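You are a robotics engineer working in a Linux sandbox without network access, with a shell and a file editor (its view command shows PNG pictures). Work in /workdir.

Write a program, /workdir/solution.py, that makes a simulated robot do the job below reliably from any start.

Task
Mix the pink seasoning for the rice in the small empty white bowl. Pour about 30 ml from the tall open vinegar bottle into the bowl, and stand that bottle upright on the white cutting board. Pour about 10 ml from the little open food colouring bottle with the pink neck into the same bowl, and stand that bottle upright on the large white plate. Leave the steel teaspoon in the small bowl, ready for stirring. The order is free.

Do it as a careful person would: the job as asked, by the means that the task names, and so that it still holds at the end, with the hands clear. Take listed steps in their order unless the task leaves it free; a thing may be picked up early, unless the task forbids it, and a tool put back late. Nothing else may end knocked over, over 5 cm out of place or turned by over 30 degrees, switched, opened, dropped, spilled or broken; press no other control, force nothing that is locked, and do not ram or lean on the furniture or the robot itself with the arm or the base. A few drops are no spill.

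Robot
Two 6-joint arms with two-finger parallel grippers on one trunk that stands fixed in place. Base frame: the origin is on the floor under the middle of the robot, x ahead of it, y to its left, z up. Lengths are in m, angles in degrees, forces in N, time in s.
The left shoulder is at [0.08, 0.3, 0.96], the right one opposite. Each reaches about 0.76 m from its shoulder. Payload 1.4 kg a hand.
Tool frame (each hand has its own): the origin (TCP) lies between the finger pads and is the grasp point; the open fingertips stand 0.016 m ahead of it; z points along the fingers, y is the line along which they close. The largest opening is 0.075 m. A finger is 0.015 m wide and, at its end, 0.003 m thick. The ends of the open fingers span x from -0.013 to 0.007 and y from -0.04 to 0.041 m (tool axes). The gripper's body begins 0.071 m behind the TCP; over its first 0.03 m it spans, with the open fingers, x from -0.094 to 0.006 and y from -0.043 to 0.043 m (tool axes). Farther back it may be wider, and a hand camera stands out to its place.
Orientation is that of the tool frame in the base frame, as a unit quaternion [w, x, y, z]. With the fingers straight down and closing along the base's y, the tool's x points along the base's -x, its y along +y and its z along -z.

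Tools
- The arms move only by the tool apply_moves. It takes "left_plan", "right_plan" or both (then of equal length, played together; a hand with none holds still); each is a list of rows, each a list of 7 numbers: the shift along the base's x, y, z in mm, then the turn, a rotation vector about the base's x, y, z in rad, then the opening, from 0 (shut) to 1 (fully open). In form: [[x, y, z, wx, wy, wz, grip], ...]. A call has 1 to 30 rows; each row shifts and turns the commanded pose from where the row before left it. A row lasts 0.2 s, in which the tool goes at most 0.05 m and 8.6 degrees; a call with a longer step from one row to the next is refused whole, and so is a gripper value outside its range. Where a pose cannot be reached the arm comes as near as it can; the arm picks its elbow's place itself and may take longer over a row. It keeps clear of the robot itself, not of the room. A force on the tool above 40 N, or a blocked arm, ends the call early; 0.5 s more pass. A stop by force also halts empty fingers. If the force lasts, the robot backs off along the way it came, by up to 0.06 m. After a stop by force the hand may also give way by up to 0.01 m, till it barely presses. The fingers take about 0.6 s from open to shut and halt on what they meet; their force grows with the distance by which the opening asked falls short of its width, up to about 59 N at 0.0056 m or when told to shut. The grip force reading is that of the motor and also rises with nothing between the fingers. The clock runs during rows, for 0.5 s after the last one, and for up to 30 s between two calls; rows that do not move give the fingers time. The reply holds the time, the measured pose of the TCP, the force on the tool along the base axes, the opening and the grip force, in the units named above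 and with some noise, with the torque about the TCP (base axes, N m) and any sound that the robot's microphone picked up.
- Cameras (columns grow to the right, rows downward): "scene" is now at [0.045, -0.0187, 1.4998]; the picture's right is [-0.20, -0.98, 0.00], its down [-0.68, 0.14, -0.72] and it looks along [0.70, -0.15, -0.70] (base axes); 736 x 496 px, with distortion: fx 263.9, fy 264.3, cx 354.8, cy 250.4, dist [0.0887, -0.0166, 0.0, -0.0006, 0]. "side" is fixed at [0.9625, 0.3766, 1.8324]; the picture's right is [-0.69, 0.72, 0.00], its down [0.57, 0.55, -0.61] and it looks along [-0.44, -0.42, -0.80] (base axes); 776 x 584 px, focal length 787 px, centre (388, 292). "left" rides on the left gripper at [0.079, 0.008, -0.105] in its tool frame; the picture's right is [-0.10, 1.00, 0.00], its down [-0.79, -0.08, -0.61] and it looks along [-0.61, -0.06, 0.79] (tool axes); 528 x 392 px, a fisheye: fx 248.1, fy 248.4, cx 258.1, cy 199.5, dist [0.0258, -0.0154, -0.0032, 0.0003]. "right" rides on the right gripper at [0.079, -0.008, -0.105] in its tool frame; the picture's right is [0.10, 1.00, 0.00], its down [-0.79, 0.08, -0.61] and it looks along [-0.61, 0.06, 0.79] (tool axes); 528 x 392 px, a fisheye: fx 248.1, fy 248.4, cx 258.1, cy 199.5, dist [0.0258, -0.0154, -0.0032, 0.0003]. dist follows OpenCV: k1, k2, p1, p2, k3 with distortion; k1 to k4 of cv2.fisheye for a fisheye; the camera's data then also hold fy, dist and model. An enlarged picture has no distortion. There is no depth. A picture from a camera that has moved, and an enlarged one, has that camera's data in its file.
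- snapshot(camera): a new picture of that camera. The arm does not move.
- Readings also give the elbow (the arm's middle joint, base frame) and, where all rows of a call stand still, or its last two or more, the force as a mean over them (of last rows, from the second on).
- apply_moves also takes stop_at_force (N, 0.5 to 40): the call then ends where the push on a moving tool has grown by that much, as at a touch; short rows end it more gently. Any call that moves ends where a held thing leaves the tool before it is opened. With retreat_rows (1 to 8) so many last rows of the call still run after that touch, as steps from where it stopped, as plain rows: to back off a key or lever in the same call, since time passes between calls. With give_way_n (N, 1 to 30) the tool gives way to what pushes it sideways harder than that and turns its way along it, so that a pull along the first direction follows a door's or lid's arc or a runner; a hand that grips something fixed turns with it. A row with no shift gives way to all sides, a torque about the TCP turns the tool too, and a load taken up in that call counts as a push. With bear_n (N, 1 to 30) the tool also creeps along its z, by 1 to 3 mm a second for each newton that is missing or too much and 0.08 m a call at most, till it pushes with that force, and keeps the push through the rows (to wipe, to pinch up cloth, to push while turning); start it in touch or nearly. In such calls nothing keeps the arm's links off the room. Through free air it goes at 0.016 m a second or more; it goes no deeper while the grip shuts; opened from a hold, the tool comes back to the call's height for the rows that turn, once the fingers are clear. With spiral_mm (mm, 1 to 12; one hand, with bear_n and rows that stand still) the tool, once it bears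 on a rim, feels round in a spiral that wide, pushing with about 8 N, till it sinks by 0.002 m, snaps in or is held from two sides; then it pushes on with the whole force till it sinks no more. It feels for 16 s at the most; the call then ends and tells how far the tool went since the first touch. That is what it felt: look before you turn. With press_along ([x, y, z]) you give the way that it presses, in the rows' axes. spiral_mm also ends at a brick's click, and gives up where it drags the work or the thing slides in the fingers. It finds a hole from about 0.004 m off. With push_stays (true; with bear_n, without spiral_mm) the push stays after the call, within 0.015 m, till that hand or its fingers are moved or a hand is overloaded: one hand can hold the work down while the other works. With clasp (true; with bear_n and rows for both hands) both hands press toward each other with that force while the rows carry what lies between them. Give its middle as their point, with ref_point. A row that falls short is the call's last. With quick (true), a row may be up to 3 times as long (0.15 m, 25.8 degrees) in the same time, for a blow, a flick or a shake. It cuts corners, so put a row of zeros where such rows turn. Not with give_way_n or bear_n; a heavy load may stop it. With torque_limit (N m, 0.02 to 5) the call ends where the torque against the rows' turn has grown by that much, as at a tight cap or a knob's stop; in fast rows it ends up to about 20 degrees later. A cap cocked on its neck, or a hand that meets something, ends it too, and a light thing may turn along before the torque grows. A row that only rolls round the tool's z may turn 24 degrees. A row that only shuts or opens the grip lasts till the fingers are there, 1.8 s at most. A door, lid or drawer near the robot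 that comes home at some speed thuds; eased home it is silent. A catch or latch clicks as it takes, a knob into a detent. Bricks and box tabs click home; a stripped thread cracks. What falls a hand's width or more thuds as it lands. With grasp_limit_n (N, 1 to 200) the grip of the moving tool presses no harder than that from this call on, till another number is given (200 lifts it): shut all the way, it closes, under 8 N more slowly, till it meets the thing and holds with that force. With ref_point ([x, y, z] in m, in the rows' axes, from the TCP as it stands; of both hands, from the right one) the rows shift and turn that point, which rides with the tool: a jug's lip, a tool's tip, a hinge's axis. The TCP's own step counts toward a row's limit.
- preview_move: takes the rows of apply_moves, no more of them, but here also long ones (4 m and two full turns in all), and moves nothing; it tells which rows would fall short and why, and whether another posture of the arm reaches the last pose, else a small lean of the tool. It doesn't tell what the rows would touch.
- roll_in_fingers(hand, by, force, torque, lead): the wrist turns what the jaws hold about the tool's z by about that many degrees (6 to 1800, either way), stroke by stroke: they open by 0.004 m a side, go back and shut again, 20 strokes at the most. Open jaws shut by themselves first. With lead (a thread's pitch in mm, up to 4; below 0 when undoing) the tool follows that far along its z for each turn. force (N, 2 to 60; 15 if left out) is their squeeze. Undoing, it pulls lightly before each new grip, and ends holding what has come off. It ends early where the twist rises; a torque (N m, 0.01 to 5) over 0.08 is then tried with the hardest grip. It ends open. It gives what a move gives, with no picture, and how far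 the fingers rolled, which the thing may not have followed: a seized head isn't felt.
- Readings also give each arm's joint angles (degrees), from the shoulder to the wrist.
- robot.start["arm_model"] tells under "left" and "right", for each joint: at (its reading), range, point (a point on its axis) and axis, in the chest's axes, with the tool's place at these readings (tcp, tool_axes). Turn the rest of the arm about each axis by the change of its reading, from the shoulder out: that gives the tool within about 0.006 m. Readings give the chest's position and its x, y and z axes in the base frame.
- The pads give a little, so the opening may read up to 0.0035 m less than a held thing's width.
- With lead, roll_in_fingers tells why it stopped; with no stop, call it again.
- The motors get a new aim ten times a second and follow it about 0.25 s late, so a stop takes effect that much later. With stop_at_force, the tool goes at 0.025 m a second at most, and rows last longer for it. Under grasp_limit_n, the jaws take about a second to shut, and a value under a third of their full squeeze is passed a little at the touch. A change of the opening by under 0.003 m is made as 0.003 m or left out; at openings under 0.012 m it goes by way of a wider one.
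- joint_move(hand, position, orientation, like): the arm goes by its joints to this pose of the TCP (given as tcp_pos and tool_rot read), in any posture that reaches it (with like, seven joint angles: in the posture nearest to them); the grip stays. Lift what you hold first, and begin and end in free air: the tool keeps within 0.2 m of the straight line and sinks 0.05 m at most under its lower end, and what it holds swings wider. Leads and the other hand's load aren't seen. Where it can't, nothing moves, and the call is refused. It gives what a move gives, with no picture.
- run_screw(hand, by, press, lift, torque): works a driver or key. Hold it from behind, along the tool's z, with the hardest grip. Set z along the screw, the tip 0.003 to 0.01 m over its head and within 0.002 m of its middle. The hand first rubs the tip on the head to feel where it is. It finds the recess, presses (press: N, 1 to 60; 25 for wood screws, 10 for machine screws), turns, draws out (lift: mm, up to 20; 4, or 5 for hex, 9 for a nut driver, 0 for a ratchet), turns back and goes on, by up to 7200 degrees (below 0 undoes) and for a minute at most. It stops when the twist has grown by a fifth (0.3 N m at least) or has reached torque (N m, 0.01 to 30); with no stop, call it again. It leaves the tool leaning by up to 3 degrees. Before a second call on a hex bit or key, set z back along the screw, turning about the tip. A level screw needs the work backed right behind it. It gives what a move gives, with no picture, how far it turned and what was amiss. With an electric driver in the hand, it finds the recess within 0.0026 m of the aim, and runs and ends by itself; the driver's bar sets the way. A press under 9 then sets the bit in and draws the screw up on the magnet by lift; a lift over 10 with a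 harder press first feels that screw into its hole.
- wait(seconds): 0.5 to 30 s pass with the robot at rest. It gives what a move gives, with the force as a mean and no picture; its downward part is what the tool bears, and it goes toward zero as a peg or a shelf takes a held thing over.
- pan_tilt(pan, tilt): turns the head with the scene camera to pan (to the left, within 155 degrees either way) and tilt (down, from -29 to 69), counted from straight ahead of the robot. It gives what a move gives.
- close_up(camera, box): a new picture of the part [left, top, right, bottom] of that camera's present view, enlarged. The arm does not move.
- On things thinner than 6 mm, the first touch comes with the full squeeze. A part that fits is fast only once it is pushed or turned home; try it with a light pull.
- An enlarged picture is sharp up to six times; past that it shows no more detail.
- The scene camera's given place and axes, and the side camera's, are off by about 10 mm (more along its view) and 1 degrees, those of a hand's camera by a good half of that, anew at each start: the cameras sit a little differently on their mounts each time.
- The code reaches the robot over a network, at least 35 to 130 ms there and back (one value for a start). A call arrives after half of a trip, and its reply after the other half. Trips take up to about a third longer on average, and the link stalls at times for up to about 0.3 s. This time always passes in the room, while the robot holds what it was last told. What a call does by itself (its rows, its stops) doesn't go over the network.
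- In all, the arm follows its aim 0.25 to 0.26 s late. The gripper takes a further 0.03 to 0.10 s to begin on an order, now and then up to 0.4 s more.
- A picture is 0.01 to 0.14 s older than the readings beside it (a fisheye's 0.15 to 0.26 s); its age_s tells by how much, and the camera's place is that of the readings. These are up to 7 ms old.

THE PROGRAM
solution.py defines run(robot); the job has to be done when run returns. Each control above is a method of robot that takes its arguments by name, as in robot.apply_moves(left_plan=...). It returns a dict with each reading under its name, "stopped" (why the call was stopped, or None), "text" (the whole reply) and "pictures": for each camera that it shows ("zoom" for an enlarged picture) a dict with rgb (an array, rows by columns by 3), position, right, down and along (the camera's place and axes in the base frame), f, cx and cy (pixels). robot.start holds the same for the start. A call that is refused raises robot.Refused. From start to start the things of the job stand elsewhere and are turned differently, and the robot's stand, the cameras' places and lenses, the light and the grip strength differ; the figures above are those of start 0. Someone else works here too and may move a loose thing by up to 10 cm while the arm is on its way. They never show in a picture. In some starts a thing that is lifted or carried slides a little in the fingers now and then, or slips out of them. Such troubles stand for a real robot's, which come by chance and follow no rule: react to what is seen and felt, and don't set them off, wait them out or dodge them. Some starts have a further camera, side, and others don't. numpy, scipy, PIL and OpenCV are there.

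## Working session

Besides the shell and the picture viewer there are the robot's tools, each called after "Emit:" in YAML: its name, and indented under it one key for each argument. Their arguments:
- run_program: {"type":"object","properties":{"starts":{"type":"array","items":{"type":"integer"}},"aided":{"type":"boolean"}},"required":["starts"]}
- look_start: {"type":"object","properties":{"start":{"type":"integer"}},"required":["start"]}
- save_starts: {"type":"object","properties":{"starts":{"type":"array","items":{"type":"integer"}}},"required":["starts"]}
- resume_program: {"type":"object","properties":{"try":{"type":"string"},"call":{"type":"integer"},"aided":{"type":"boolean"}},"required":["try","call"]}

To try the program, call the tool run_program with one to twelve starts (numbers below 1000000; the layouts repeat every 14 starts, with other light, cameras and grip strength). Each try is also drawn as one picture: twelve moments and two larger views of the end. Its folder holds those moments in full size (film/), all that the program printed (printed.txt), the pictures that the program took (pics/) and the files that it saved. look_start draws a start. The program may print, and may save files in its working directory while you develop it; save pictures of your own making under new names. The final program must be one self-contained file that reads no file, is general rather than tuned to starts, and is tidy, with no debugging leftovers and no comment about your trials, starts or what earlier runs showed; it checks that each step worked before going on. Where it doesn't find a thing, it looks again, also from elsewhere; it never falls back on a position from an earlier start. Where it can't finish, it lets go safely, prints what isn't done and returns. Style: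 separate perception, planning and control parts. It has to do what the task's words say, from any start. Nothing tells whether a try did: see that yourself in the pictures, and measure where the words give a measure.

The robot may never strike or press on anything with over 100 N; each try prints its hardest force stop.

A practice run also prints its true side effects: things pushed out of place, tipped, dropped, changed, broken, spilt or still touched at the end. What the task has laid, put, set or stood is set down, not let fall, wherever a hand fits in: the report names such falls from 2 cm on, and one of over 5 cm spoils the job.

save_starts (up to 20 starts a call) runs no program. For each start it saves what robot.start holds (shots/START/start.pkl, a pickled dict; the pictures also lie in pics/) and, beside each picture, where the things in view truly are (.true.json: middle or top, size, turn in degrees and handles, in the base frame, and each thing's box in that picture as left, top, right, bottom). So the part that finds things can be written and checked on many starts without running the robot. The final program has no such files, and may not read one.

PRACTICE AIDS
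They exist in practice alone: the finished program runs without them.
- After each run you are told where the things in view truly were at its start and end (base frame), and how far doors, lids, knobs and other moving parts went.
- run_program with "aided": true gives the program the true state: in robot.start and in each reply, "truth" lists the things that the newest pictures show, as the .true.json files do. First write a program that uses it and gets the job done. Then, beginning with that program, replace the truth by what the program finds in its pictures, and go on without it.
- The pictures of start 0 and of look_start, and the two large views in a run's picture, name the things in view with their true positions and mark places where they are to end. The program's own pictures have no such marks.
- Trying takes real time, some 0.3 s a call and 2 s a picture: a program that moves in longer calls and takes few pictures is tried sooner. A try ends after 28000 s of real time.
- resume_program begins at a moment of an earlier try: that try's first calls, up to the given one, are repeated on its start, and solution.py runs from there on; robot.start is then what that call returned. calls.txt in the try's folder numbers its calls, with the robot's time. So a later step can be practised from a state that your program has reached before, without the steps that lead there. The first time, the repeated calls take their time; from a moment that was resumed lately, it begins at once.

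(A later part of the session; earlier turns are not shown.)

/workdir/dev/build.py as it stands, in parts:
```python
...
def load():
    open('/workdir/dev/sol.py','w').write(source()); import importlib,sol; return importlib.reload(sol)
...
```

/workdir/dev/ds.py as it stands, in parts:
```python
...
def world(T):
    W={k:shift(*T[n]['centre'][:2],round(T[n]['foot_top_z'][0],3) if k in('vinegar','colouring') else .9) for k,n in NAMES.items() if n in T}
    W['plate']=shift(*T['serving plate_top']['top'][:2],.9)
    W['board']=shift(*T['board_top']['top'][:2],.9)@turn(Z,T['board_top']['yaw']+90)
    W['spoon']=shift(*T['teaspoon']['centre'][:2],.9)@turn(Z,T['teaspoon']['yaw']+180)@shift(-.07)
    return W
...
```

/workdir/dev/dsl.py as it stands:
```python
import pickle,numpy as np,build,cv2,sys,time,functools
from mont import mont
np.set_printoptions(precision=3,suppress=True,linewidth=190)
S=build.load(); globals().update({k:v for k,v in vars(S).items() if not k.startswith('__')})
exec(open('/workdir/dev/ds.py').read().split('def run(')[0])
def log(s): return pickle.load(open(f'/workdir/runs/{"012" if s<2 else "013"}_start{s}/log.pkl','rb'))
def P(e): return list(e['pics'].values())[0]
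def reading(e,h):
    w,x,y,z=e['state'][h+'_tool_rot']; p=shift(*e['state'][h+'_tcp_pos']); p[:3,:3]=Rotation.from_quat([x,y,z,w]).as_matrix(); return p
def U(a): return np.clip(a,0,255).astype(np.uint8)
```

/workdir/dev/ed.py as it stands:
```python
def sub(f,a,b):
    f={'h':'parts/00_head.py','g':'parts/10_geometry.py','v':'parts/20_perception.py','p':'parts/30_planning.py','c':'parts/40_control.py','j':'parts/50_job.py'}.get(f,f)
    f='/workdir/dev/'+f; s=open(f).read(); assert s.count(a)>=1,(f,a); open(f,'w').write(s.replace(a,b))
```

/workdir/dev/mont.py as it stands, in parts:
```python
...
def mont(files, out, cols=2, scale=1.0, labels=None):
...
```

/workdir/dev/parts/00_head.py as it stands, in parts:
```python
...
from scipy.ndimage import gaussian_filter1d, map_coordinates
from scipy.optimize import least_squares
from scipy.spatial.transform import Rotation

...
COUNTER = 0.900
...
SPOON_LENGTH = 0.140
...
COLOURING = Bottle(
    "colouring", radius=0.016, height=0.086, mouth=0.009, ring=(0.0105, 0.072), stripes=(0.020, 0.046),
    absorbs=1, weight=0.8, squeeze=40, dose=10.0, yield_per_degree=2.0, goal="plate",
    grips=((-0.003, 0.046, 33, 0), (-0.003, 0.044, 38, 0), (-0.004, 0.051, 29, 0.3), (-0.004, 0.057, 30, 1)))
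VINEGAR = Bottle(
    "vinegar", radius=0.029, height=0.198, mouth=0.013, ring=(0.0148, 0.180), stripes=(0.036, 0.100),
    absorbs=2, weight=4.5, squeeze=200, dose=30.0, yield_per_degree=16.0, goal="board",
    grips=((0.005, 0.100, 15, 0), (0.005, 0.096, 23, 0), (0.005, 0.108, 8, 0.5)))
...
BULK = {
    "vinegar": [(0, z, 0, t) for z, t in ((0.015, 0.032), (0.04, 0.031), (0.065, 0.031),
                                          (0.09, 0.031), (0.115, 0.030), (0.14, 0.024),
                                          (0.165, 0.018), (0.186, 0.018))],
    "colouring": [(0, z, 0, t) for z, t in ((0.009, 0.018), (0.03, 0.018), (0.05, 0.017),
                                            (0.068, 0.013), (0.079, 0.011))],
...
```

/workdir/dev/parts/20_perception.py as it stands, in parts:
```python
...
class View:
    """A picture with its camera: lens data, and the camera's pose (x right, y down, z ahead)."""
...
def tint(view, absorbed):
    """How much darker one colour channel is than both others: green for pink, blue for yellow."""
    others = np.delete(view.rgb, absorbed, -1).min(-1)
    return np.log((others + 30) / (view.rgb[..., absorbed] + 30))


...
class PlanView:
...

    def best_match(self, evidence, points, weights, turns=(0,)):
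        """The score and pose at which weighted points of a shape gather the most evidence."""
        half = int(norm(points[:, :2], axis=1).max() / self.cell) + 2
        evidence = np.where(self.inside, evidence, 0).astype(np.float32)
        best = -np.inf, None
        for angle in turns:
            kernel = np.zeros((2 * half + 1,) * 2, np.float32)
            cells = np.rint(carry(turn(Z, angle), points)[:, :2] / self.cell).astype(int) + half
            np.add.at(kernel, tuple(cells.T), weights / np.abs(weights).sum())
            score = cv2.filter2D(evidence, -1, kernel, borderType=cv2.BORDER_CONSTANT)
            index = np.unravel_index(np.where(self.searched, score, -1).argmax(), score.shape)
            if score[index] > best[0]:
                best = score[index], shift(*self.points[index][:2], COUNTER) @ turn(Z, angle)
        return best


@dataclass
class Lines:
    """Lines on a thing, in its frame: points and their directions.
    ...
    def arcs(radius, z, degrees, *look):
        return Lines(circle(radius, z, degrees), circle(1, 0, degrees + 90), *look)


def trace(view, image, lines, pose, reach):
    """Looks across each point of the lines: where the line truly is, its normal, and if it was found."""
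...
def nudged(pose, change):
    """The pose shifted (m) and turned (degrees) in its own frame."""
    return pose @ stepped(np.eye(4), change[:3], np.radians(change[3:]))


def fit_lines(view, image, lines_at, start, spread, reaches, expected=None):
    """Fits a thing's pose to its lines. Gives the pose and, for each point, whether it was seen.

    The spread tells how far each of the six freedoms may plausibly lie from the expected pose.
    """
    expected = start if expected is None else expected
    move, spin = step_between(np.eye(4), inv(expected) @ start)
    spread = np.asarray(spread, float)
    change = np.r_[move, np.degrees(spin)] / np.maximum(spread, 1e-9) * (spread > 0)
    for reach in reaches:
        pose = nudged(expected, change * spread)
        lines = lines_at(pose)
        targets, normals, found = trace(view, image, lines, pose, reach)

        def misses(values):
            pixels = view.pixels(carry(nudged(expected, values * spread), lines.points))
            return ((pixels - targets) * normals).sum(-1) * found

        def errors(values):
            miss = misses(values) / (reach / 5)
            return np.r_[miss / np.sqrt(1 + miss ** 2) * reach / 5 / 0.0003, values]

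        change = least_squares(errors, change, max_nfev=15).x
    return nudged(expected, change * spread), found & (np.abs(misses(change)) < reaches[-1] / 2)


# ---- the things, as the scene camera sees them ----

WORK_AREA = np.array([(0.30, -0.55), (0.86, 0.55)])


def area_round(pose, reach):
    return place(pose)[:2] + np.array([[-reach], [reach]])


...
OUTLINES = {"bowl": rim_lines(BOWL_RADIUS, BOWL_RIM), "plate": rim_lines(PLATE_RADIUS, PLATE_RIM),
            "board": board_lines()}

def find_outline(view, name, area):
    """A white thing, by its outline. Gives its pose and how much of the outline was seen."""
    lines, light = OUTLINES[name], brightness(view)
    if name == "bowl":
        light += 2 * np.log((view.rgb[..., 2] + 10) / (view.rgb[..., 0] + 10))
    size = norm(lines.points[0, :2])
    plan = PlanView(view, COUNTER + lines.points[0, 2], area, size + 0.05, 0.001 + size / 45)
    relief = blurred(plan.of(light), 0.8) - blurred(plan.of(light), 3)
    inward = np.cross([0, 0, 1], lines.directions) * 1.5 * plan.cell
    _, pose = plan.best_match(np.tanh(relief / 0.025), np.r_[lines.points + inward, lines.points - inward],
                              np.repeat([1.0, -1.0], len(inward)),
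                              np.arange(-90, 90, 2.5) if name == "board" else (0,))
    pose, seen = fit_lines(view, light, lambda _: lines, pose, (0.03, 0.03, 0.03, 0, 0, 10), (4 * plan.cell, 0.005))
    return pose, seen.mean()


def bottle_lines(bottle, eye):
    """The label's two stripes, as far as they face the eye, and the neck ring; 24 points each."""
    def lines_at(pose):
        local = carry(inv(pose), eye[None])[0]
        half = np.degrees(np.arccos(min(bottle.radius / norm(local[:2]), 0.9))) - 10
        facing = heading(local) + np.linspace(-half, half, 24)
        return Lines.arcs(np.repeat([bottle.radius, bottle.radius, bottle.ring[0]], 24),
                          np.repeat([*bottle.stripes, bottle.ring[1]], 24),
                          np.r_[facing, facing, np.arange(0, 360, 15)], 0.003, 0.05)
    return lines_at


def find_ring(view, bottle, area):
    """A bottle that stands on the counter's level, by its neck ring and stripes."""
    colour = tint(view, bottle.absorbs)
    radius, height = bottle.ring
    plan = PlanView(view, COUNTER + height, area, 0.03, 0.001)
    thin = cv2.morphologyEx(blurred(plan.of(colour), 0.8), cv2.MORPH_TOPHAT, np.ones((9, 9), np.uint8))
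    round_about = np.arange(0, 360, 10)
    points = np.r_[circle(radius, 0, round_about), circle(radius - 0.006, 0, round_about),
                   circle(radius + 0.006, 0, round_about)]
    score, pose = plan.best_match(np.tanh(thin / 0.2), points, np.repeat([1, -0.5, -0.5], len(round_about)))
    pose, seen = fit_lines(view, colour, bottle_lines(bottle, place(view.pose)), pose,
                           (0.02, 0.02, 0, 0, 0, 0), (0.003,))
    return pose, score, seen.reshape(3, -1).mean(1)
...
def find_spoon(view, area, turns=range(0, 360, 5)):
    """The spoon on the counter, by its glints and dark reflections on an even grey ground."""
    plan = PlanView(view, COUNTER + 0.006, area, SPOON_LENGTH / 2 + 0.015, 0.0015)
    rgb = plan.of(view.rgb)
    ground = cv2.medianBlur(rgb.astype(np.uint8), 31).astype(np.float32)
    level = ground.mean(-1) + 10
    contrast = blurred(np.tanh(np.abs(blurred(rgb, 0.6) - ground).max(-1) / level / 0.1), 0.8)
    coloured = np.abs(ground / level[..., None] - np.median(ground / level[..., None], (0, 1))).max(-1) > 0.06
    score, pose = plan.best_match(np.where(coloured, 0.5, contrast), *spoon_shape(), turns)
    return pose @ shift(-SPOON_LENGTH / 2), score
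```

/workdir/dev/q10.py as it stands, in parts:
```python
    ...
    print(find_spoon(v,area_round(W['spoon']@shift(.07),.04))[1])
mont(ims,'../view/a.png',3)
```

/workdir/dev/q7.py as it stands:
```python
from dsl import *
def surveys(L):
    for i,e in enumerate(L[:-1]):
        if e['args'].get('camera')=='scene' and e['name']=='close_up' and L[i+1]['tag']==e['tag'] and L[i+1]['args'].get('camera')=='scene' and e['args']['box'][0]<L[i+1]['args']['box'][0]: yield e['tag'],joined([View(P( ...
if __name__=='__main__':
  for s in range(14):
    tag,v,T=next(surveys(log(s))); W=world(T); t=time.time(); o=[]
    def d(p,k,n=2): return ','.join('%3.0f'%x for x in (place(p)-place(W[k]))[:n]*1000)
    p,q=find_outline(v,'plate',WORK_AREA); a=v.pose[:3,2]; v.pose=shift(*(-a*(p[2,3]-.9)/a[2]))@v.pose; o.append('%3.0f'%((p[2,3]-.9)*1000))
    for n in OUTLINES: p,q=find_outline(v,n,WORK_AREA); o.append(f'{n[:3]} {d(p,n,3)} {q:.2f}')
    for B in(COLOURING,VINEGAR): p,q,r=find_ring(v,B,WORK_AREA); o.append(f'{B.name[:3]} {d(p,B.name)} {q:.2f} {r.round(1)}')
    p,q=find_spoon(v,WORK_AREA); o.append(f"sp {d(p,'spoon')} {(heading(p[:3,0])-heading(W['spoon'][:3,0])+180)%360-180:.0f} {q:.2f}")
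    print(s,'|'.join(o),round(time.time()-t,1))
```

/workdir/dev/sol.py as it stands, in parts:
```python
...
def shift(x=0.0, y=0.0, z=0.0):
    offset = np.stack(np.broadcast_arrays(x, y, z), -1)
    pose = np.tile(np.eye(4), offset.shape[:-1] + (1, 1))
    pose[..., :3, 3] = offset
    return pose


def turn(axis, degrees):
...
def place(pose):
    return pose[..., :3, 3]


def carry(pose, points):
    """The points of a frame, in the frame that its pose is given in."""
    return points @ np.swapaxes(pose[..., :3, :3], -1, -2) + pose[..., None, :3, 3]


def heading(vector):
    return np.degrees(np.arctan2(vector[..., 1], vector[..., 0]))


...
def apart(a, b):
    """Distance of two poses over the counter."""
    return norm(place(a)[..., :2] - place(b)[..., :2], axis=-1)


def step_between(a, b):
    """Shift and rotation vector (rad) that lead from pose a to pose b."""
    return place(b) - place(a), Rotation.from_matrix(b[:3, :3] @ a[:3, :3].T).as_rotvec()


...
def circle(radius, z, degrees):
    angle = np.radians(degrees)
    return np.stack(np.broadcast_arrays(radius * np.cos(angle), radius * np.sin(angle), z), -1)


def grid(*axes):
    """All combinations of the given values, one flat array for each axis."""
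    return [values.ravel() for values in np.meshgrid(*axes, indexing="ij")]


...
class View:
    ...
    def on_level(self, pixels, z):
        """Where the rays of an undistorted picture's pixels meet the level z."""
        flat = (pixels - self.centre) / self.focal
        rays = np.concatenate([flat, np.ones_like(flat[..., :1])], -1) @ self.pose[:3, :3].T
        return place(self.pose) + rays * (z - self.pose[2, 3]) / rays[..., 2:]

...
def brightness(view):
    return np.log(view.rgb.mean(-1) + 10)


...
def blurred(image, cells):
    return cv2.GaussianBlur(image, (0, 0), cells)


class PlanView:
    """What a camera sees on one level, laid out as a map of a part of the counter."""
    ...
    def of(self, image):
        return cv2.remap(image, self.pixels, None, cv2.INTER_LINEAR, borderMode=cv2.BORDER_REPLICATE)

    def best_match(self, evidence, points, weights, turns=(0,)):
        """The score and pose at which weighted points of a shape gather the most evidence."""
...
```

View /workdir/view/a.png

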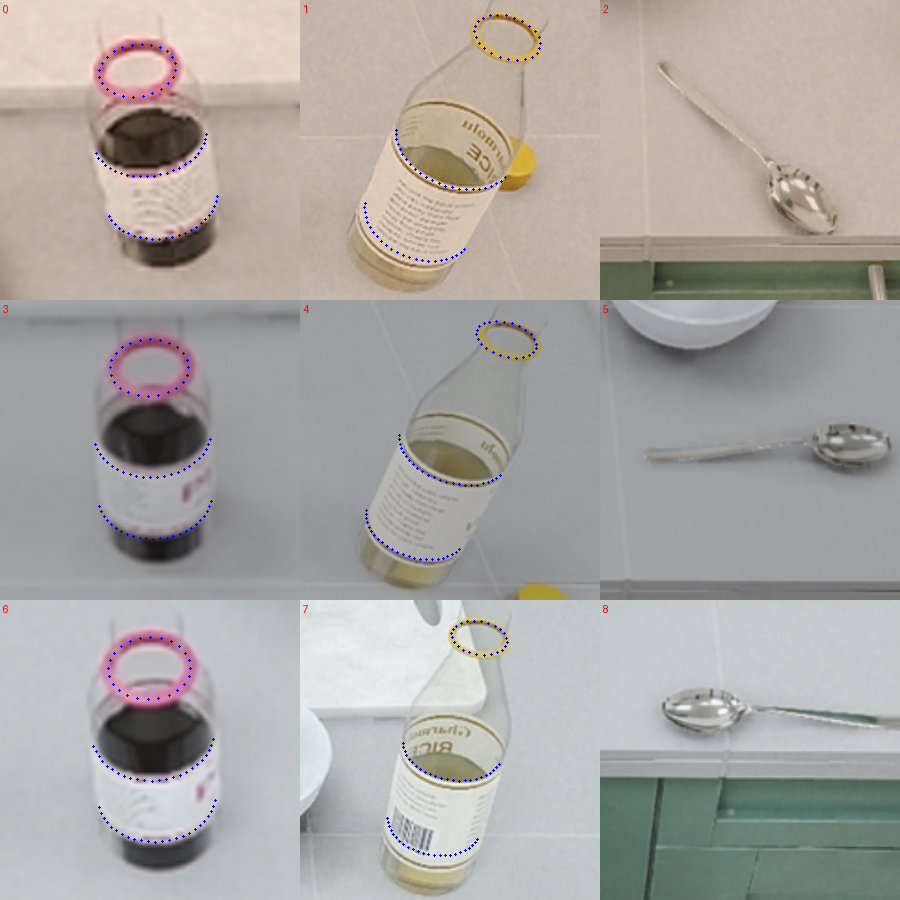

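```bash
cd /workdir/dev; python3 - <<'E'
from ed import sub
s=open('parts/20_perception.py').read()
a=s.index('def fit_lines'); b=s.index('# ---- the things, as')
s=s[:a]+'''def robust_fit(misses, values, noise, outlier):
    """Values that make the misses small. Each value is expected within about 1 of zero."""
    unit = np.eye(len(values))
    for _ in range(6):
        miss = misses(values)
        slopes = np.array([(misses(values + 1e-4 * step) - miss) / 1e-4 for step in unit])
        weighted = slopes / (1 + (miss / outlier) ** 2) ** 2 / noise ** 2
        values = values - np.linalg.solve(weighted @ slopes.T + unit, weighted @ miss + values)
    return values


def fit_lines(view, image, lines_at, start, spread, reaches, expected=None):
    """Fits a thing's pose to its lines. Gives the pose and, for each point, whether it was seen.

    The spread tells how far each of the six freedoms may plausibly lie from the expected pose.
    """
    expected = start if expected is None else expected
    move, spin = step_between(np.eye(4), inv(expected) @ start)
    spread = np.asarray(spread, float)
    change = np.r_[move, np.degrees(spin)] / np.maximum(spread, 1e-9) * (spread > 0)
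    for reach in reaches:
        pose = nudged(expected, change * spread)
        lines = lines_at(pose)
        targets, normals, found = trace(view, image, lines, pose, reach)

        def misses(values):
            pixels = view.pixels(carry(nudged(expected, values * spread), lines.points))
            return ((pixels - targets) * normals).sum(-1) * found

        change = robust_fit(misses, change, 0.0004, reach / 2)
    return nudged(expected, change * spread), found & (np.abs(misses(change)) < reaches[-1] / 2)


'''+s[b:]
open('parts/20_perception.py','w').write(s)
sub('h','from scipy.optimize import least_squares\n','')
sub('v','(0.86, 0.55)','(0.80, 0.55)')
sub('v','level / 0.1)','level / 0.06)')
E
cat > q7b.py <<'E'
from q7 import *
for s in range(14):
    tag,v,T=next(surveys(log(s))); W=world(T); t=time.time(); o=[]
    def d(p,k,n=2): return ','.join('%3.0f'%x for x in (place(p)-place(W[k]))[:n]*1000)
    p,q=find_outline(v,'plate',WORK_AREA); a=v.pose[:3,2]; v.pose=shift(*(-a*(p[2,3]-.9)/a[2]))@v.pose; o.append('%3.0f'%((p[2,3]-.9)*1000))
    for n in OUTLINES: p,q=find_outline(v,n,WORK_AREA+[.1*(n=='board'),0]); o.append(f'{n[:3]} {d(p,n,3)} {q:.2f}')
    p,q=find_spoon(v,WORK_AREA); o.append(f"sp {d(p,'spoon')} {(heading(p[:3,0])-heading(W['spoon'][:3,0])+180)%360-180:.0f} {q:.2f}")
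    def blank(name,pts):
        m=np.zeros(v.rgb.shape[:2],np.uint8); cv2.fillConvexPoly(m,cv2.convexHull(v.pixels(pts).astype(np.int32)),1)
        w=View(dict(v.picture,rgb=cv2.inpaint(U(v.rgb),m,3,cv2.INPAINT_TELEA)),v.pose); return w
    w=blank('spoon',carry(p,np.array([(x,y,0) for x in(-.01,.15) for y in(-.025,.025)]))); o.append('false %.2f'%find_spoon(w,WORK_AREA)[1])
    for B in(COLOURING,VINEGAR):
        p,q,r=find_ring(v,B,WORK_AREA); w=blank('',carry(p,circle(.025,B.ring[1],np.arange(0,360,30)))); _,q2,r2=find_ring(w,B,WORK_AREA); o.append(f'{d(p,B.name)} {q:.2f}/{q2:.2f} {r[2]:.1f}/{r2[2]:.1f}')
    print(s,'|'.join(o))
E
python3 q7b.py
```

```text
0   4|bow -10, 13, -7 0.84|pla -23,  6,  8 0.81|boa  -8, 15,-21 0.83|sp  -7, 22 2 0.26|false 0.24|-24, 14 0.34/0.10 1.0/0.3|-24, 21 0.37/0.09 0.5/0.4
1   5|bow  -4, 10, 11 0.92|pla  -3,  4, -0 1.00|boa   1, 12,  1 0.76|sp   5,  3 3 0.28|false 0.26| -1,  4 0.35/0.09 1.0/0.3| 13,  5 0.45/0.09 1.0/0.1
2  13|bow  -0,  9,  6 0.83|pla   8,  8, -1 0.99|boa  11, 10, -5 0.85|sp 240, 36 -15 0.27|false 0.26|  2,  7 0.32/0.09 1.0/0.2|  1, 12 0.42/0.08 1.0/0.2
3   0|bow  -2, -9, -2 0.92|pla  -1,-14,  0 1.00|boa   7,-11,-13 0.98|sp  -2, -9 4 0.31|false 0.27| -7,-11 0.32/0.06 1.0/0.2| -7, -3 0.41/0.07 0.8/0.2
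4  12|bow   7,  9, -7 0.93|pla  10,  6, -7 1.00|boa  19, 11,-20 0.89|sp  -1, 16 1 0.28|false 0.27|  2,  5 0.33/0.09 1.0/0.1|-12, 20 0.31/0.07 0.7/0.2
5  14|bow   4,  7,  1 0.92|pla  -2, -1,  9 0.99|boa  15,  9, -9 0.95|sp 299, 92 -127 0.22|false 0.21|  0,  4 0.28/0.09 1.0/0.2|  4, 11 0.46/0.15 0.8/0.5
6   5|bow  -2,-15, 14 0.90|pla   5,-20,  7 1.00|boa   7,-19,  4 0.80|sp  11,-16 -2 0.28|false 0.23|  8,-16 0.34/0.08 1.0/0.2| 14,-19 0.45/0.08 1.0/0.2
7  -4|bow -12,  7,  2 0.92|pla  -9,  4,  2 1.00|boa  -2,  7, -7 0.96|sp  -6,  6 3 0.26|false 0.23|-14,  5 0.32/0.13 1.0/0.3|-14,  9 0.40/0.08 0.8/0.3
8  21|bow   2, 10,  7 0.89|pla   1, -1, 15 0.98|boa  13, 10, -2 0.98|sp   3,  9 0 0.31|false 0.26|  6,  8 0.30/0.08 1.0/0.2|  5, 10 0.46/0.07 1.0/0.3
9  -8|bow -20,-15, 11 0.91|pla -14,-15, -0 0.99|boa -10,-15,  1 0.91|sp  -8,-16 -1 0.29|false 0.25|-13,-14 0.34/0.08 0.8/0.3| -4,-13 0.44/0.07 1.0/0.3
10   2|bow  -7, -2,  7 0.93|pla -16,-10, 13 0.96|boa  -8,  0, -3 0.83|sp  -3, -6 -1 0.29|false 0.26| -4, -5 0.37/0.11 1.0/0.2|  6, -7 0.46/0.11 1.0/0.3
11  -9|bow -26,-11, 12 0.91|pla -18, -9, -2 0.99|boa -20,-12,  0 0.79|sp -18,-11 -1 0.29|false 0.28|-20,-10 0.35/0.12 1.0/0.4| -4,-18 0.46/0.09 1.0/0.5
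12  19|bow  16,-21,  9 0.96|pla  31,-22, -3 1.00|boa  29,-26,  0 0.88|sp  31,-17 -4 0.27|false 0.25| 22,-21 0.35/0.09 1.0/0.3| 23,-19 0.43/0.07 1.0/0.2
13   9|bow  18,  5, 10 0.93|pla  22,  1, -2 0.99|boa  29,  5, -1 0.97|sp  26,  1 0 0.30|false 0.25| 20,  3 0.31/0.12 1.0/0.2| 29,  3 0.40/0.07 0.9/0.1
```

```bash
cd /workdir/dev; cat > q11.py <<'E'
from q7 import *
V=[]
for s in range(14):
    for tag,v,T in surveys(log(s)):
        if tag=='survey' and (len(V)<=2*s or (world(T)['vinegar'][2,3]>.905 and len(V)==2*s+1)): V.append((s,U(v.rgb),dict(v.picture,rgb=None),v.pose,T))
    if len(V)==2*s+1: V.append(V[-1])
pickle.dump(V,open('surv.pkl','wb'))
E
python3 q11.py; cat > q12.py <<'E'
from q7 import *
V=pickle.load(open('surv.pkl','rb'))
s,rgb,pic,pose,T=V[16]; v=View(dict(pic,rgb=rgb),pose); light=brightness(v); L=OUTLINES['plate']
p,q=find_outline(v,'plate',WORK_AREA); print(place(p))
for k in range(3):
    t,n,f=trace(v,light,L,p,.005); print((((t-v.pixels(carry(p,L.points)))*n).sum(-1)*1000).round(1)[::3])
    p,_=fit_lines(v,light,lambda _:L,p,(.03,.03,.03,0,0,10),(.005,)); print(place(p))
def shape(ws,gap):
    x, y = grid(np.arange(-0.016, SPOON_LENGTH + 0.016, 0.001), np.arange(-0.03, 0.0301, 0.001))
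    scoop = (np.hypot((x - 0.022) / 0.022, y / 0.0145) - 1) * 0.0145
    handle = np.hypot(x - np.clip(x, 0.04, SPOON_LENGTH - 0.003), y) - 0.003
    out = np.minimum(scoop, handle); w = np.where(out < 0, np.where(scoop < 0, 1.0, ws), 0.0)
    ar = (out > gap) & (out < gap+.008); w[ar] = -w.sum() / ar.sum()
    return place(shift(x - SPOON_LENGTH / 2, y))[w != 0], w[w != 0]
R={}
for s,rgb,pic,pose,T in V:
    v=View(dict(pic,rgb=rgb),pose); W=world(T); c=place(W['spoon']@shift(.07))[:2]
    plan = PlanView(v, COUNTER + 0.006, WORK_AREA, .085, 0.0015); rgb = plan.of(v.rgb); near=norm(plan.points[...,:2]-c,axis=-1); area=plan.searched.copy()
    ground = cv2.medianBlur(rgb.astype(np.uint8), 31).astype(np.float32); level = ground.mean(-1) + 10
    col = np.abs(ground / level[..., None] - np.median(ground / level[..., None], (0, 1))).max(-1) > 0.06
    g=np.log(rgb.mean(-1)+10); d=np.abs(blurred(rgb,.6)-ground).max(-1)/level
    chroma=blurred(np.abs(rgb-ground*(rgb.mean(-1)/ground.mean(-1).clip(1))[...,None]).max(-1)/level,1)
    en=np.sqrt(blurred((blurred(g,.5)-blurred(g,1.6))**2,1))
    for name,ev,ws in(('d.1',blurred(np.tanh(d/.1),.8),2),('d.15w1',blurred(np.tanh(d/.15),.8),1),('en.04',np.tanh(en/.04),1),('mix',np.tanh(en/.08+blurred(d,.8)/.25),1)):
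        o=[]
        for m in(near<.04,area&(near>.11)):
            plan.searched=m; o.append(plan.best_match(np.where(col,.5,ev),*shape(ws,.004),range(0,360,6))[0])
        R.setdefault(name,[]).append(o)
for k,r in R.items(): r=np.array(r); print(k,'true',np.sort(r[:,0])[[0,1,2,14]],'false',np.sort(r[:,1])[[-1,-2,-3,14]],'ratio',np.sort(r[:,0]/r[:,1])[:4])
E
python3 q12.py
```

```text
[0.461 0.389 0.921]
[ 2.8  1.   1.4  1.3  1.5  1.2  1.3  0.8  0.5  0.2  0.  -0.5 -0.5 -0.3  0.1  0.6  1.   1.2  1.5  1.5  1.3  1.4  1.1  0.6 -0.  -0.5 -0.7 -0.7 -0.2  0.2]
[0.459 0.387 0.924]
[ 2.5  0.6  1.   1.   1.2  0.8  1.   0.4  0.1 -0.2 -0.5 -1.1 -1.1 -0.9 -0.4  0.1  0.6  0.8  1.1  1.1  0.9  0.9  0.6  0.  -0.6 -1.1 -1.3 -1.3 -0.8 -0.3]
[0.459 0.387 0.924]
[ 2.5  0.6  1.   1.   1.2  0.8  1.   0.5  0.  -0.2 -0.5 -1.1 -1.1 -0.8 -0.4  0.1  0.6  0.8  1.1  1.1  0.9  0.9  0.6  0.  -0.7 -1.1 -1.3 -1.3 -0.8 -0.3]
[0.459 0.387 0.924]
d.1 true [0.205 0.207 0.244 0.325] false [0.269 0.269 0.263 0.248] ratio [0.906 0.924 0.974 1.021]
d.15w1 true [0.195 0.197 0.232 0.302] false [0.279 0.279 0.279 0.271] ratio [0.738 0.758 0.835 0.846]
en.04 true [0.288 0.294 0.306 0.33 ] false [0.268 0.266 0.264 0.239] ratio [1.148 1.157 1.186 1.229]
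mix true [0.27  0.275 0.294 0.327] false [0.295 0.294 0.287 0.272] ratio [0.997 1.009 1.023 1.043]
```

```bash
cd /workdir/dev; cat > q12.py <<'E'
from q7 import *
V=pickle.load(open('surv.pkl','rb'))
def shape(ws,gap):
    x, y = grid(np.arange(-0.016, SPOON_LENGTH + 0.016, 0.001), np.arange(-0.03, 0.0301, 0.001))
    scoop = (np.hypot((x - 0.022) / 0.022, y / 0.0145) - 1) * 0.0145
    handle = np.hypot(x - np.clip(x, 0.04, SPOON_LENGTH - 0.003), y) - 0.003
    out = np.minimum(scoop, handle); w = np.where(out < 0, np.where(scoop < 0, 1.0, ws), 0.0)
    ar = (out > gap) & (out < gap+.008); w[ar] = -w.sum() / ar.sum()
    return place(shift(x - SPOON_LENGTH / 2, y))[w != 0], w[w != 0]
R={}
for s,rgb,pic,pose,T in V:
    v=View(dict(pic,rgb=rgb),pose); W=world(T); c=place(W['spoon']@shift(.07))[:2]
    pb=find_outline(v,'bowl',WORK_AREA)[0]; off=shift(*(v.on_level(v.pixels(place(pb@shift(z=.059))),.959)-place(W['bowl']))[:2])
    m=np.zeros(rgb.shape[:2],np.uint8)
    for n,p in W.items():
        if n=='spoon': continue
        pts=OUTLINES['board'].points*1.08 if n=='board' else np.concatenate([circle(r+t+.004,z,np.arange(0,360,20)) for _,z,r,t in BULK[n]])
        cv2.fillConvexPoly(m,cv2.convexHull(v.pixels(carry(off@p,pts)).astype(np.int32)),1)
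    plan = PlanView(v, COUNTER + 0.006, WORK_AREA, .085, 0.0015); rgb = plan.of(v.rgb); near=norm(plan.points[...,:2]-c,axis=-1); area=plan.searched.copy()
    ground = cv2.medianBlur(rgb.astype(np.uint8), 31).astype(np.float32); level = ground.mean(-1) + 10
    col = (np.abs(ground / level[..., None] - np.median(ground / level[..., None], (0, 1))).max(-1) > 0.06)|(plan.of(m)>0)
    g=np.log(rgb.mean(-1)+10); en=np.sqrt(blurred((blurred(g,.5)-blurred(g,1.6))**2,1))
    for name,ev,ws in(('en.04',np.tanh(en/.04),1),('en.04w2',np.tanh(en/.04),2),('en.025',np.tanh(en/.025),1.5)):
        o=[]
        for m in(near<.04,area&(near>.11)):
            plan.searched=m; q,p=plan.best_match(np.where(col,.25,ev),*shape(ws,.004),range(0,360,6)); o+=[q]+([(heading(p[:3,0])-heading(W['spoon'][:3,0])+180)%360-180] if not o else list(place(p)[:2]))
        R.setdefault(name,[]).append(o)
for k,r in R.items(): r=np.array(r); print(k,'true',np.sort(r[:,0])[[0,1,2,14]],'false',np.sort(r[:,2])[[-1,-2,-3,14]],'ratio',np.sort(r[:,0]/r[:,2])[:4],abs(r[:,1]).max(),r[np.argsort(-r[:,2])[:6],3:].round(2).tolist())
E
python3 q12.py
```

```text
en.04 true [0.288 0.294 0.306 0.33 ] false [0.272 0.252 0.251 0.241] ratio [1.16  1.2   1.24  1.244] 8.0 [[0.32, 0.34], [0.31, 0.52], [0.5, -0.51], [0.32, 0.28], [0.53, -0.5], [0.53, -0.5]]
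en.04w2 true [0.27  0.275 0.285 0.325] false [0.29  0.29  0.289 0.269] ratio [1.051 1.06  1.067 1.069] 8.0 [[0.5, -0.51], [0.5, -0.51], [0.54, -0.5], [0.53, -0.5], [0.32, 0.34], [0.49, -0.46]]
en.025 true [0.274 0.281 0.291 0.314] false [0.289 0.287 0.278 0.259] ratio [1.085 1.085 1.089 1.097] 8.0 [[0.32, 0.34], [0.31, 0.52], [0.32, 0.28], [0.5, -0.51], [0.54, -0.5], [0.54, -0.5]]
```

```bash
cd /workdir/dev; python3 - <<'E'
s=open('q12.py').read()
s=s.replace("""    ar = (out > gap) & (out < gap+.008); w[ar] = -w.sum() / ar.sum()""","""    ar = ((out > gap) & (out < gap+.008))*np.where(abs(y)<.008,EC,1); w=w-ar*w.sum() / ar.sum()""")
s=s.replace("for name,ev,ws in(('en.04',np.tanh(en/.04),1),('en.04w2',np.tanh(en/.04),2),('en.025',np.tanh(en/.025),1.5)):",
"""ev0=np.tanh(en/.04); op=cv2.morphologyEx(ev0,cv2.MORPH_OPEN,cv2.getStructuringElement(cv2.MORPH_ELLIPSE,(13,13)))
    for name,ev,ws,EC in(('ec4',ev0,1,4),('op',(ev0+2*op)/3,2,1),('op ec3',(ev0+op)/2,1.5,3)):""")
open('q12.py','w').write(s)
E
python3 q12.py
```

```text
ec4 true [0.267 0.271 0.291 0.327] false [0.248 0.244 0.242 0.233] ratio [1.078 1.111 1.201 1.228] 8.0 [[0.71, 0.55], [0.71, 0.55], [0.74, 0.48], [0.74, 0.48], [0.74, 0.48], [0.5, -0.51]]
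op true [0.164 0.169 0.188 0.23 ] false [0.259 0.244 0.237 0.169] ratio [0.801 0.81  0.922 0.955] 8.0 [[0.32, 0.34], [0.32, 0.34], [0.33, -0.25], [0.33, -0.25], [0.37, -0.36], [0.37, -0.35]]
op ec3 true [0.19  0.194 0.218 0.266] false [0.236 0.214 0.2   0.184] ratio [0.952 0.99  1.096 1.121] 8.0 [[0.32, 0.34], [0.32, 0.34], [0.71, 0.54], [0.37, -0.44], [0.32, 0.28], [0.33, -0.24]]
```

```bash
cd /workdir/dev; cat > q13.py <<'E'
from q7 import *
V=pickle.load(open('surv.pkl','rb')); ims=[]
for s,rgb,pic,pose,T in (V[10],V[4],V[24]):
    v=View(dict(pic,rgb=rgb),pose); plan = PlanView(v, COUNTER + 0.006, np.array([(.28,-.55),(.62,.55)]), .03, 0.0015); rgb = plan.of(v.rgb)
    g=np.log(rgb.mean(-1)+10); en=np.sqrt(blurred((blurred(g,.5)-blurred(g,1.6))**2,1))
    ims+=[U(rgb)[::-1,::-1].copy(),np.repeat(U(255*np.tanh(en/.04))[::-1,::-1,None],3,2)]
mont(ims,'../view/a.png',2,.85)
E
python3 q13.py
```

```text
(no output)
```

View /workdir/view/a.png

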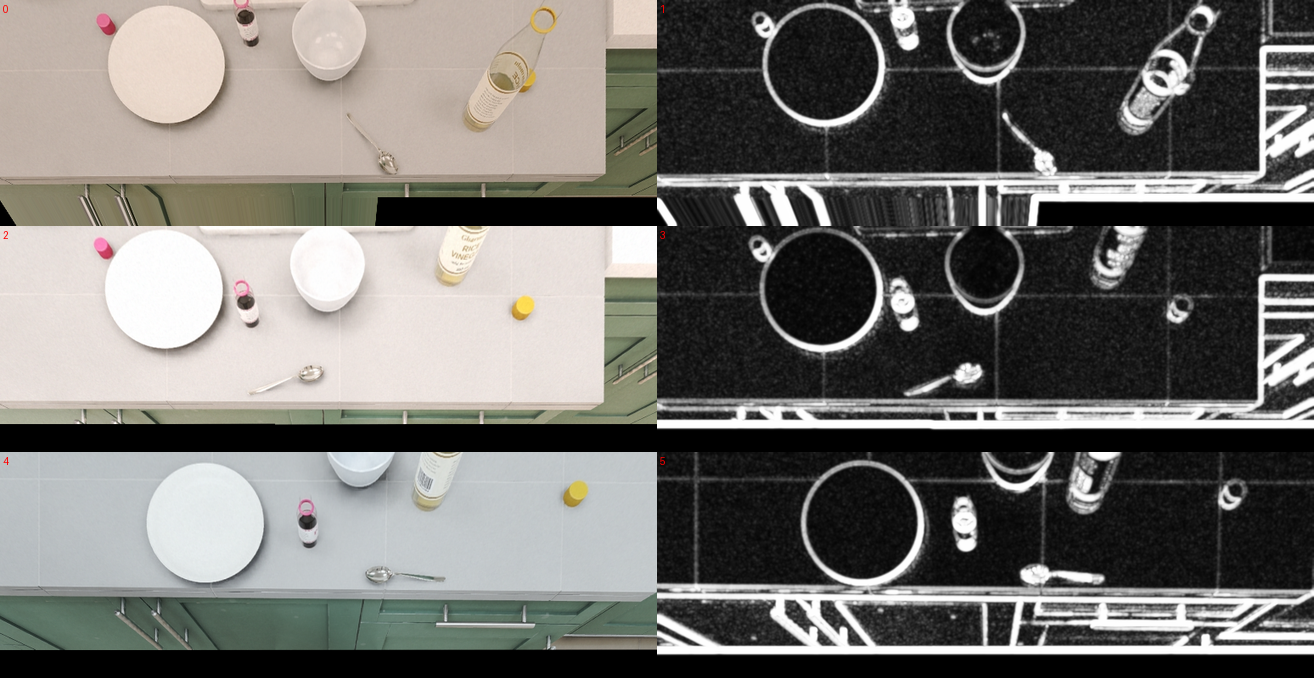

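```bash
cd /workdir/dev; python3 - <<'E'
s=open('parts/20_perception.py').read()
a=s.index('    def best_match'); b=s.index('@dataclass\nclass Lines')
s=s[:a]+'''    def best_match(self, evidence, parts, turns=(0,)):
        """The score and pose at which the weakest part of a shape fits best.

        A part is two sets of points: where there should be evidence, and where there should not.
        """
        half = int(max(norm(points, axis=1).max() for part in parts for points in part) / self.cell) + 2
        evidence = np.where(self.inside, evidence, 0).astype(np.float32)
        best = -np.inf, None
        for angle in turns:
            score = np.where(self.searched, np.inf, -1)
            for part in parts:
                kernel = np.zeros((2 * half + 1,) * 2, np.float32)
                for points, sign in zip(part, (1, -1)):
                    cells = np.rint(carry(turn(Z, angle), points)[:, :2] / self.cell).astype(int) + half
                    np.add.at(kernel, tuple(cells.T), sign / len(points))
                score = np.minimum(score, cv2.filter2D(evidence, -1, kernel, borderType=cv2.BORDER_CONSTANT))
            index = np.unravel_index(score.argmax(), score.shape)
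            if score[index] > best[0]:
                best = score[index], shift(*self.points[index][:2], COUNTER) @ turn(Z, angle)
        return best


'''+s[b:]
a=s.index('def find_outline'); 
s=s[:a]+'''def find_outline(view, name, area):
    """A white thing, by its outline; the bowl is a little blue as well."""
    lines, light = OUTLINES[name], brightness(view)
    if name == "bowl":
        light += 2 * np.log((view.rgb[..., 2] + 10) / (view.rgb[..., 0] + 10))
    size, height = norm(lines.points[0, :2]), lines.points[0, 2]
    plan = PlanView(view, COUNTER + height, area, size + 0.05, 0.001 + size / 45)
    relief = blurred(plan.of(light), 0.8) - blurred(plan.of(light), 3)
    inward = np.cross([0, 0, 1], lines.directions) * 1.5 * plan.cell
    _, pose = plan.best_match(np.tanh(relief / 0.025), [(lines.points + inward, lines.points - inward)],
                              np.arange(-90, 90, 2.5) if name == "board" else (0,))
    pose, seen = fit_lines(view, light, lambda _: lines, pose, (0.03, 0.03, 0.02, 0, 0, 10),
                           (4 * plan.cell, 0.006, 0.006))
    middle = view.on_level(view.pixels(place(pose @ shift(z=height))), COUNTER + height)
    return seen.mean(), shift(*middle[:2], COUNTER) @ turn(Z, heading(pose[:3, 0]))


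def find_ring(view, bottle, area, foot):
    """An upright bottle with its foot at the given height, by its neck ring."""
    radius, height = bottle.ring
    plan = PlanView(view, foot + height, area, 0.03, 0.001)
    colour = blurred(plan.of(tint(view, bottle.absorbs)), 0.8)
    thin = cv2.morphologyEx(colour, cv2.MORPH_TOPHAT, np.ones((9, 9), np.uint8))
    beside = np.r_[circle(radius - 0.006, 0, ROUND), circle(radius + 0.006, 0, ROUND)]
    score, pose = plan.best_match(np.tanh(thin / 0.2), [(circle(radius, 0, ROUND), beside)])
    return score, shift(z=foot - COUNTER) @ pose


def find_cap(view, bottle, area):
    plan = PlanView(view, COUNTER + 0.012, area, 0.035, 0.002)
    colour = np.tanh(np.maximum(plan.of(tint(view, bottle.absorbs)), 0) / 0.4)
    top = np.r_[circle(0.4 * bottle.mouth, 0, ROUND), circle(bottle.mouth, 0, ROUND)]
    return plan.best_match(colour, [(top, circle(bottle.mouth + 0.016, 0, ROUND))])


def spoon_parts():
    """Both flanks of the scoop, the handle and its end, about the middle of the spoon."""
    x, y = grid(np.arange(-0.016, SPOON_LENGTH + 0.018, 0.001), np.arange(-0.03, 0.0301, 0.001))
    scoop = (np.hypot((x - 0.022) / 0.022, y / 0.0145) - 1) * 0.0145
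    handle = np.hypot(x - np.clip(x, 0.04, SPOON_LENGTH - 0.003), y) - 0.003
    clear = (np.minimum(scoop, handle) > 0.006) & (np.minimum(scoop, handle) < 0.014)
    parts = [((scoop < 0) & (side * y > 0.005), clear & (x < 0.065)) for side in (1, -1)]
    parts += [((handle < 0) & (x > 0.05), clear & (x > 0.05)),
              ((handle < 0) & (x > 0.11), clear & (x > SPOON_LENGTH))]
    points = place(shift(x - SPOON_LENGTH / 2, y))
    return [(points[on], points[off]) for on, off in parts]


def find_spoon(view, area, turns=range(0, 360, 6)):
    """The spoon on the counter, by its glints and dark reflections on the even ground."""
    plan = PlanView(view, COUNTER + 0.006, area, SPOON_LENGTH / 2 + 0.02, 0.0015)
    light = plan.of(blurred(brightness(view), 0.5))
    glitter = np.sqrt(blurred((blurred(light, 0.5) - blurred(light, 1.6)) ** 2, 1))
    score, pose = plan.best_match(np.tanh(glitter / 0.04), spoon_parts(), turns)
    return score, pose @ shift(-SPOON_LENGTH / 2)


# ---- bottles, as a hand camera sees them ----

def bottle_lines(bottle, eye):
    """The label's two stripes, as far as they face the eye, and the neck ring; 24 points each."""
    def lines_at(pose):
        local = carry(inv(pose), eye[None])[0]
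        half = np.degrees(np.arccos(min(bottle.radius / norm(local[:2]), 0.9))) - 10
        facing = heading(local) + np.linspace(-half, half, 24)
        return Lines.arcs(np.repeat([bottle.radius, bottle.radius, bottle.ring[0]], 24),
                          np.repeat([*bottle.stripes, bottle.ring[1]], 24),
                          np.r_[facing, facing, np.arange(0, 360, 15)], 0.003, 0.05)
    return lines_at
'''
s=s.replace('''

def area_round''','''
ROUND = np.arange(0, 360, 10)


def area_round''')
open('parts/20_perception.py','w').write(s)
E
cat > q12.py <<'E'
from q7 import *
V=pickle.load(open('surv.pkl','rb')); R=[]
for s,rgb,pic,pose,T in V:
    v=View(dict(pic,rgb=rgb),pose); W=world(T); t=time.time(); q,p=find_spoon(v,WORK_AREA); t=time.time()-t
    m=np.zeros(v.rgb.shape[:2],np.uint8); cv2.fillConvexPoly(m,cv2.convexHull(v.pixels(carry(p,np.array([(x,y,0.006) for x in(-.01,.15) for y in(-.025,.025)]))).astype(np.int32)),1)
    q2,p2=find_spoon(View(dict(pic,rgb=cv2.inpaint(rgb,m,3,cv2.INPAINT_TELEA)),pose),WORK_AREA)
    R.append((s,q,apart(p,W['spoon'])*1000,(heading(p[:3,0])-heading(W['spoon'][:3,0])+180)%360-180,q2,*place(p2)[:2],t))
R=np.array(R); print(R[np.argsort(R[:,1])[:5]]); print(R[np.argsort(-R[:,4])[:5]]); print(abs(R).max(0))
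E
python3 q12.py
```

```text
[[  5.      0.479   8.836   5.      0.478   0.315  -0.552   3.034]
 [  5.      0.48  428.569  59.      0.471   0.344  -0.121   2.979]
 [  3.      0.517   7.91    5.      0.47    0.355  -0.556   2.855]
 [  3.      0.518   7.91    5.      0.469   0.355  -0.556   2.917]
 [  2.      0.536 566.033  -9.      0.531   0.313   0.403   2.756]]
[[  4.      0.685 831.742  85.      0.677   0.579  -0.186   3.02 ]
 [  4.      0.685 831.742  85.      0.677   0.579  -0.186   2.974]
 [ 12.      0.667  31.032   1.      0.596   0.315   0.537   2.976]
 [ 12.      0.676  31.032   1.      0.592   0.315   0.534   2.982]
 [ 11.      0.616  14.811  -3.      0.583   0.316  -0.353   2.806]]
[ 13.      0.728 831.742 178.      0.677   0.579   0.599   3.107]
```

```bash
cd /workdir/dev; python3 - <<'E'
s=open('parts/20_perception.py').read()
a=s.index('def find_spoon'); b=s.index('# ---- bottles, as')
s=s[:a]+'''def covered(view, things):
    """Where in the picture the things other than the spoon are."""
    mask = np.zeros(view.rgb.shape[:2], np.uint8)
    for name in things.keys() - {"spoon"}:
        points = (OUTLINES[name].points * 1.05 if name == "board" else
                  np.concatenate([circle(r + thickness + 0.002, z, ROUND) for _, z, r, thickness in BULK[name]]))
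        pixels = np.clip(view.pixels(carry(things[name], points)), -4000, 4000)
        cv2.fillConvexPoly(mask, cv2.convexHull(pixels.astype(np.int32)), 1)
    return mask


def find_spoon(view, area, hidden, turns=range(0, 360, 6)):
    """The spoon on the counter, by its glints and dark reflections on the even grey ground."""
    plan = PlanView(view, COUNTER + 0.006, area, SPOON_LENGTH / 2 + 0.02, 0.0015)
    light = plan.of(blurred(brightness(view), 0.5))
    glitter = np.sqrt(blurred((blurred(light, 0.5) - blurred(light, 1.6)) ** 2, 1))
    ground = np.log(cv2.medianBlur(plan.of(view.rgb).astype(np.uint8), 31) + 10.0)
    ground -= np.median(ground[plan.searched & plan.inside], 0)
    bare = (np.ptp(ground, axis=-1) < 0.1) & (ground.mean(-1) > -0.6) & (plan.of(hidden) == 0) & plan.inside
    score, pose = plan.best_match(np.where(bare, np.tanh(glitter / 0.04), 0.35), spoon_parts(), turns)
    return score, pose @ shift(-SPOON_LENGTH / 2)


'''+s[b:]
s=s.replace("evidence = np.where(self.inside, evidence, 0).astype(np.float32)","evidence = evidence.astype(np.float32)")
open('parts/20_perception.py','w').write(s)
E
cat > q12.py <<'E'
from q7 import *
V=pickle.load(open('surv.pkl','rb')); R=[]
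for s,rgb,pic,pose,T in V:
    v=View(dict(pic,rgb=rgb),pose); W=world(T); pb=find_outline(v,'bowl',WORK_AREA)[1]; off=shift(*(place(pb)-place(W['bowl']))); hid=covered(v,{k:off@p for k,p in W.items()})
    t=time.time(); q,p=find_spoon(v,WORK_AREA,hid); t=time.time()-t
    m=np.zeros(v.rgb.shape[:2],np.uint8); cv2.fillConvexPoly(m,cv2.convexHull(v.pixels(carry(off@W['spoon'],np.array([(x,y,0.006) for x in(-.02,.16) for y in(-.03,.03)]))).astype(np.int32)),1)
    q2,p2=find_spoon(v,WORK_AREA,hid|m)
    R.append((s,q,apart(p,off@W['spoon'])*1000,(heading(p[:3,0])-heading(W['spoon'][:3,0])+180)%360-180,q2,*place(p2)[:2],t))
R=np.array(R); print(R[np.argsort(R[:,1])[:5]]); print(R[np.argsort(-R[:,4])[:5]]); print(abs(R).max(0))
E
python3 q12.py
```

```text
[[2.    0.457 3.804 3.    0.295 0.711 0.471 3.103]
 [2.    0.467 6.467 3.    0.302 0.711 0.471 3.019]
 [5.    0.471 4.309 5.    0.348 0.33  0.392 3.033]
 [5.    0.479 4.977 5.    0.353 0.33  0.395 3.128]
 [3.    0.517 6.257 5.    0.337 0.332 0.058 2.995]]
[[ 12.      0.676 480.611   1.      0.676   0.431  -0.068   3.267]
 [ 12.      0.667 479.936   1.      0.667   0.431  -0.068   3.252]
 [  8.      0.654 552.648   6.      0.654   0.418  -0.11    3.221]
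 [ 13.      0.728   3.115   0.      0.387   0.342   0.373   3.184]
 [ 13.      0.728   3.12    0.      0.382   0.342   0.373   3.34 ]]
[ 13.      0.728 552.648   6.      0.676   0.75    0.574   3.34 ]
```

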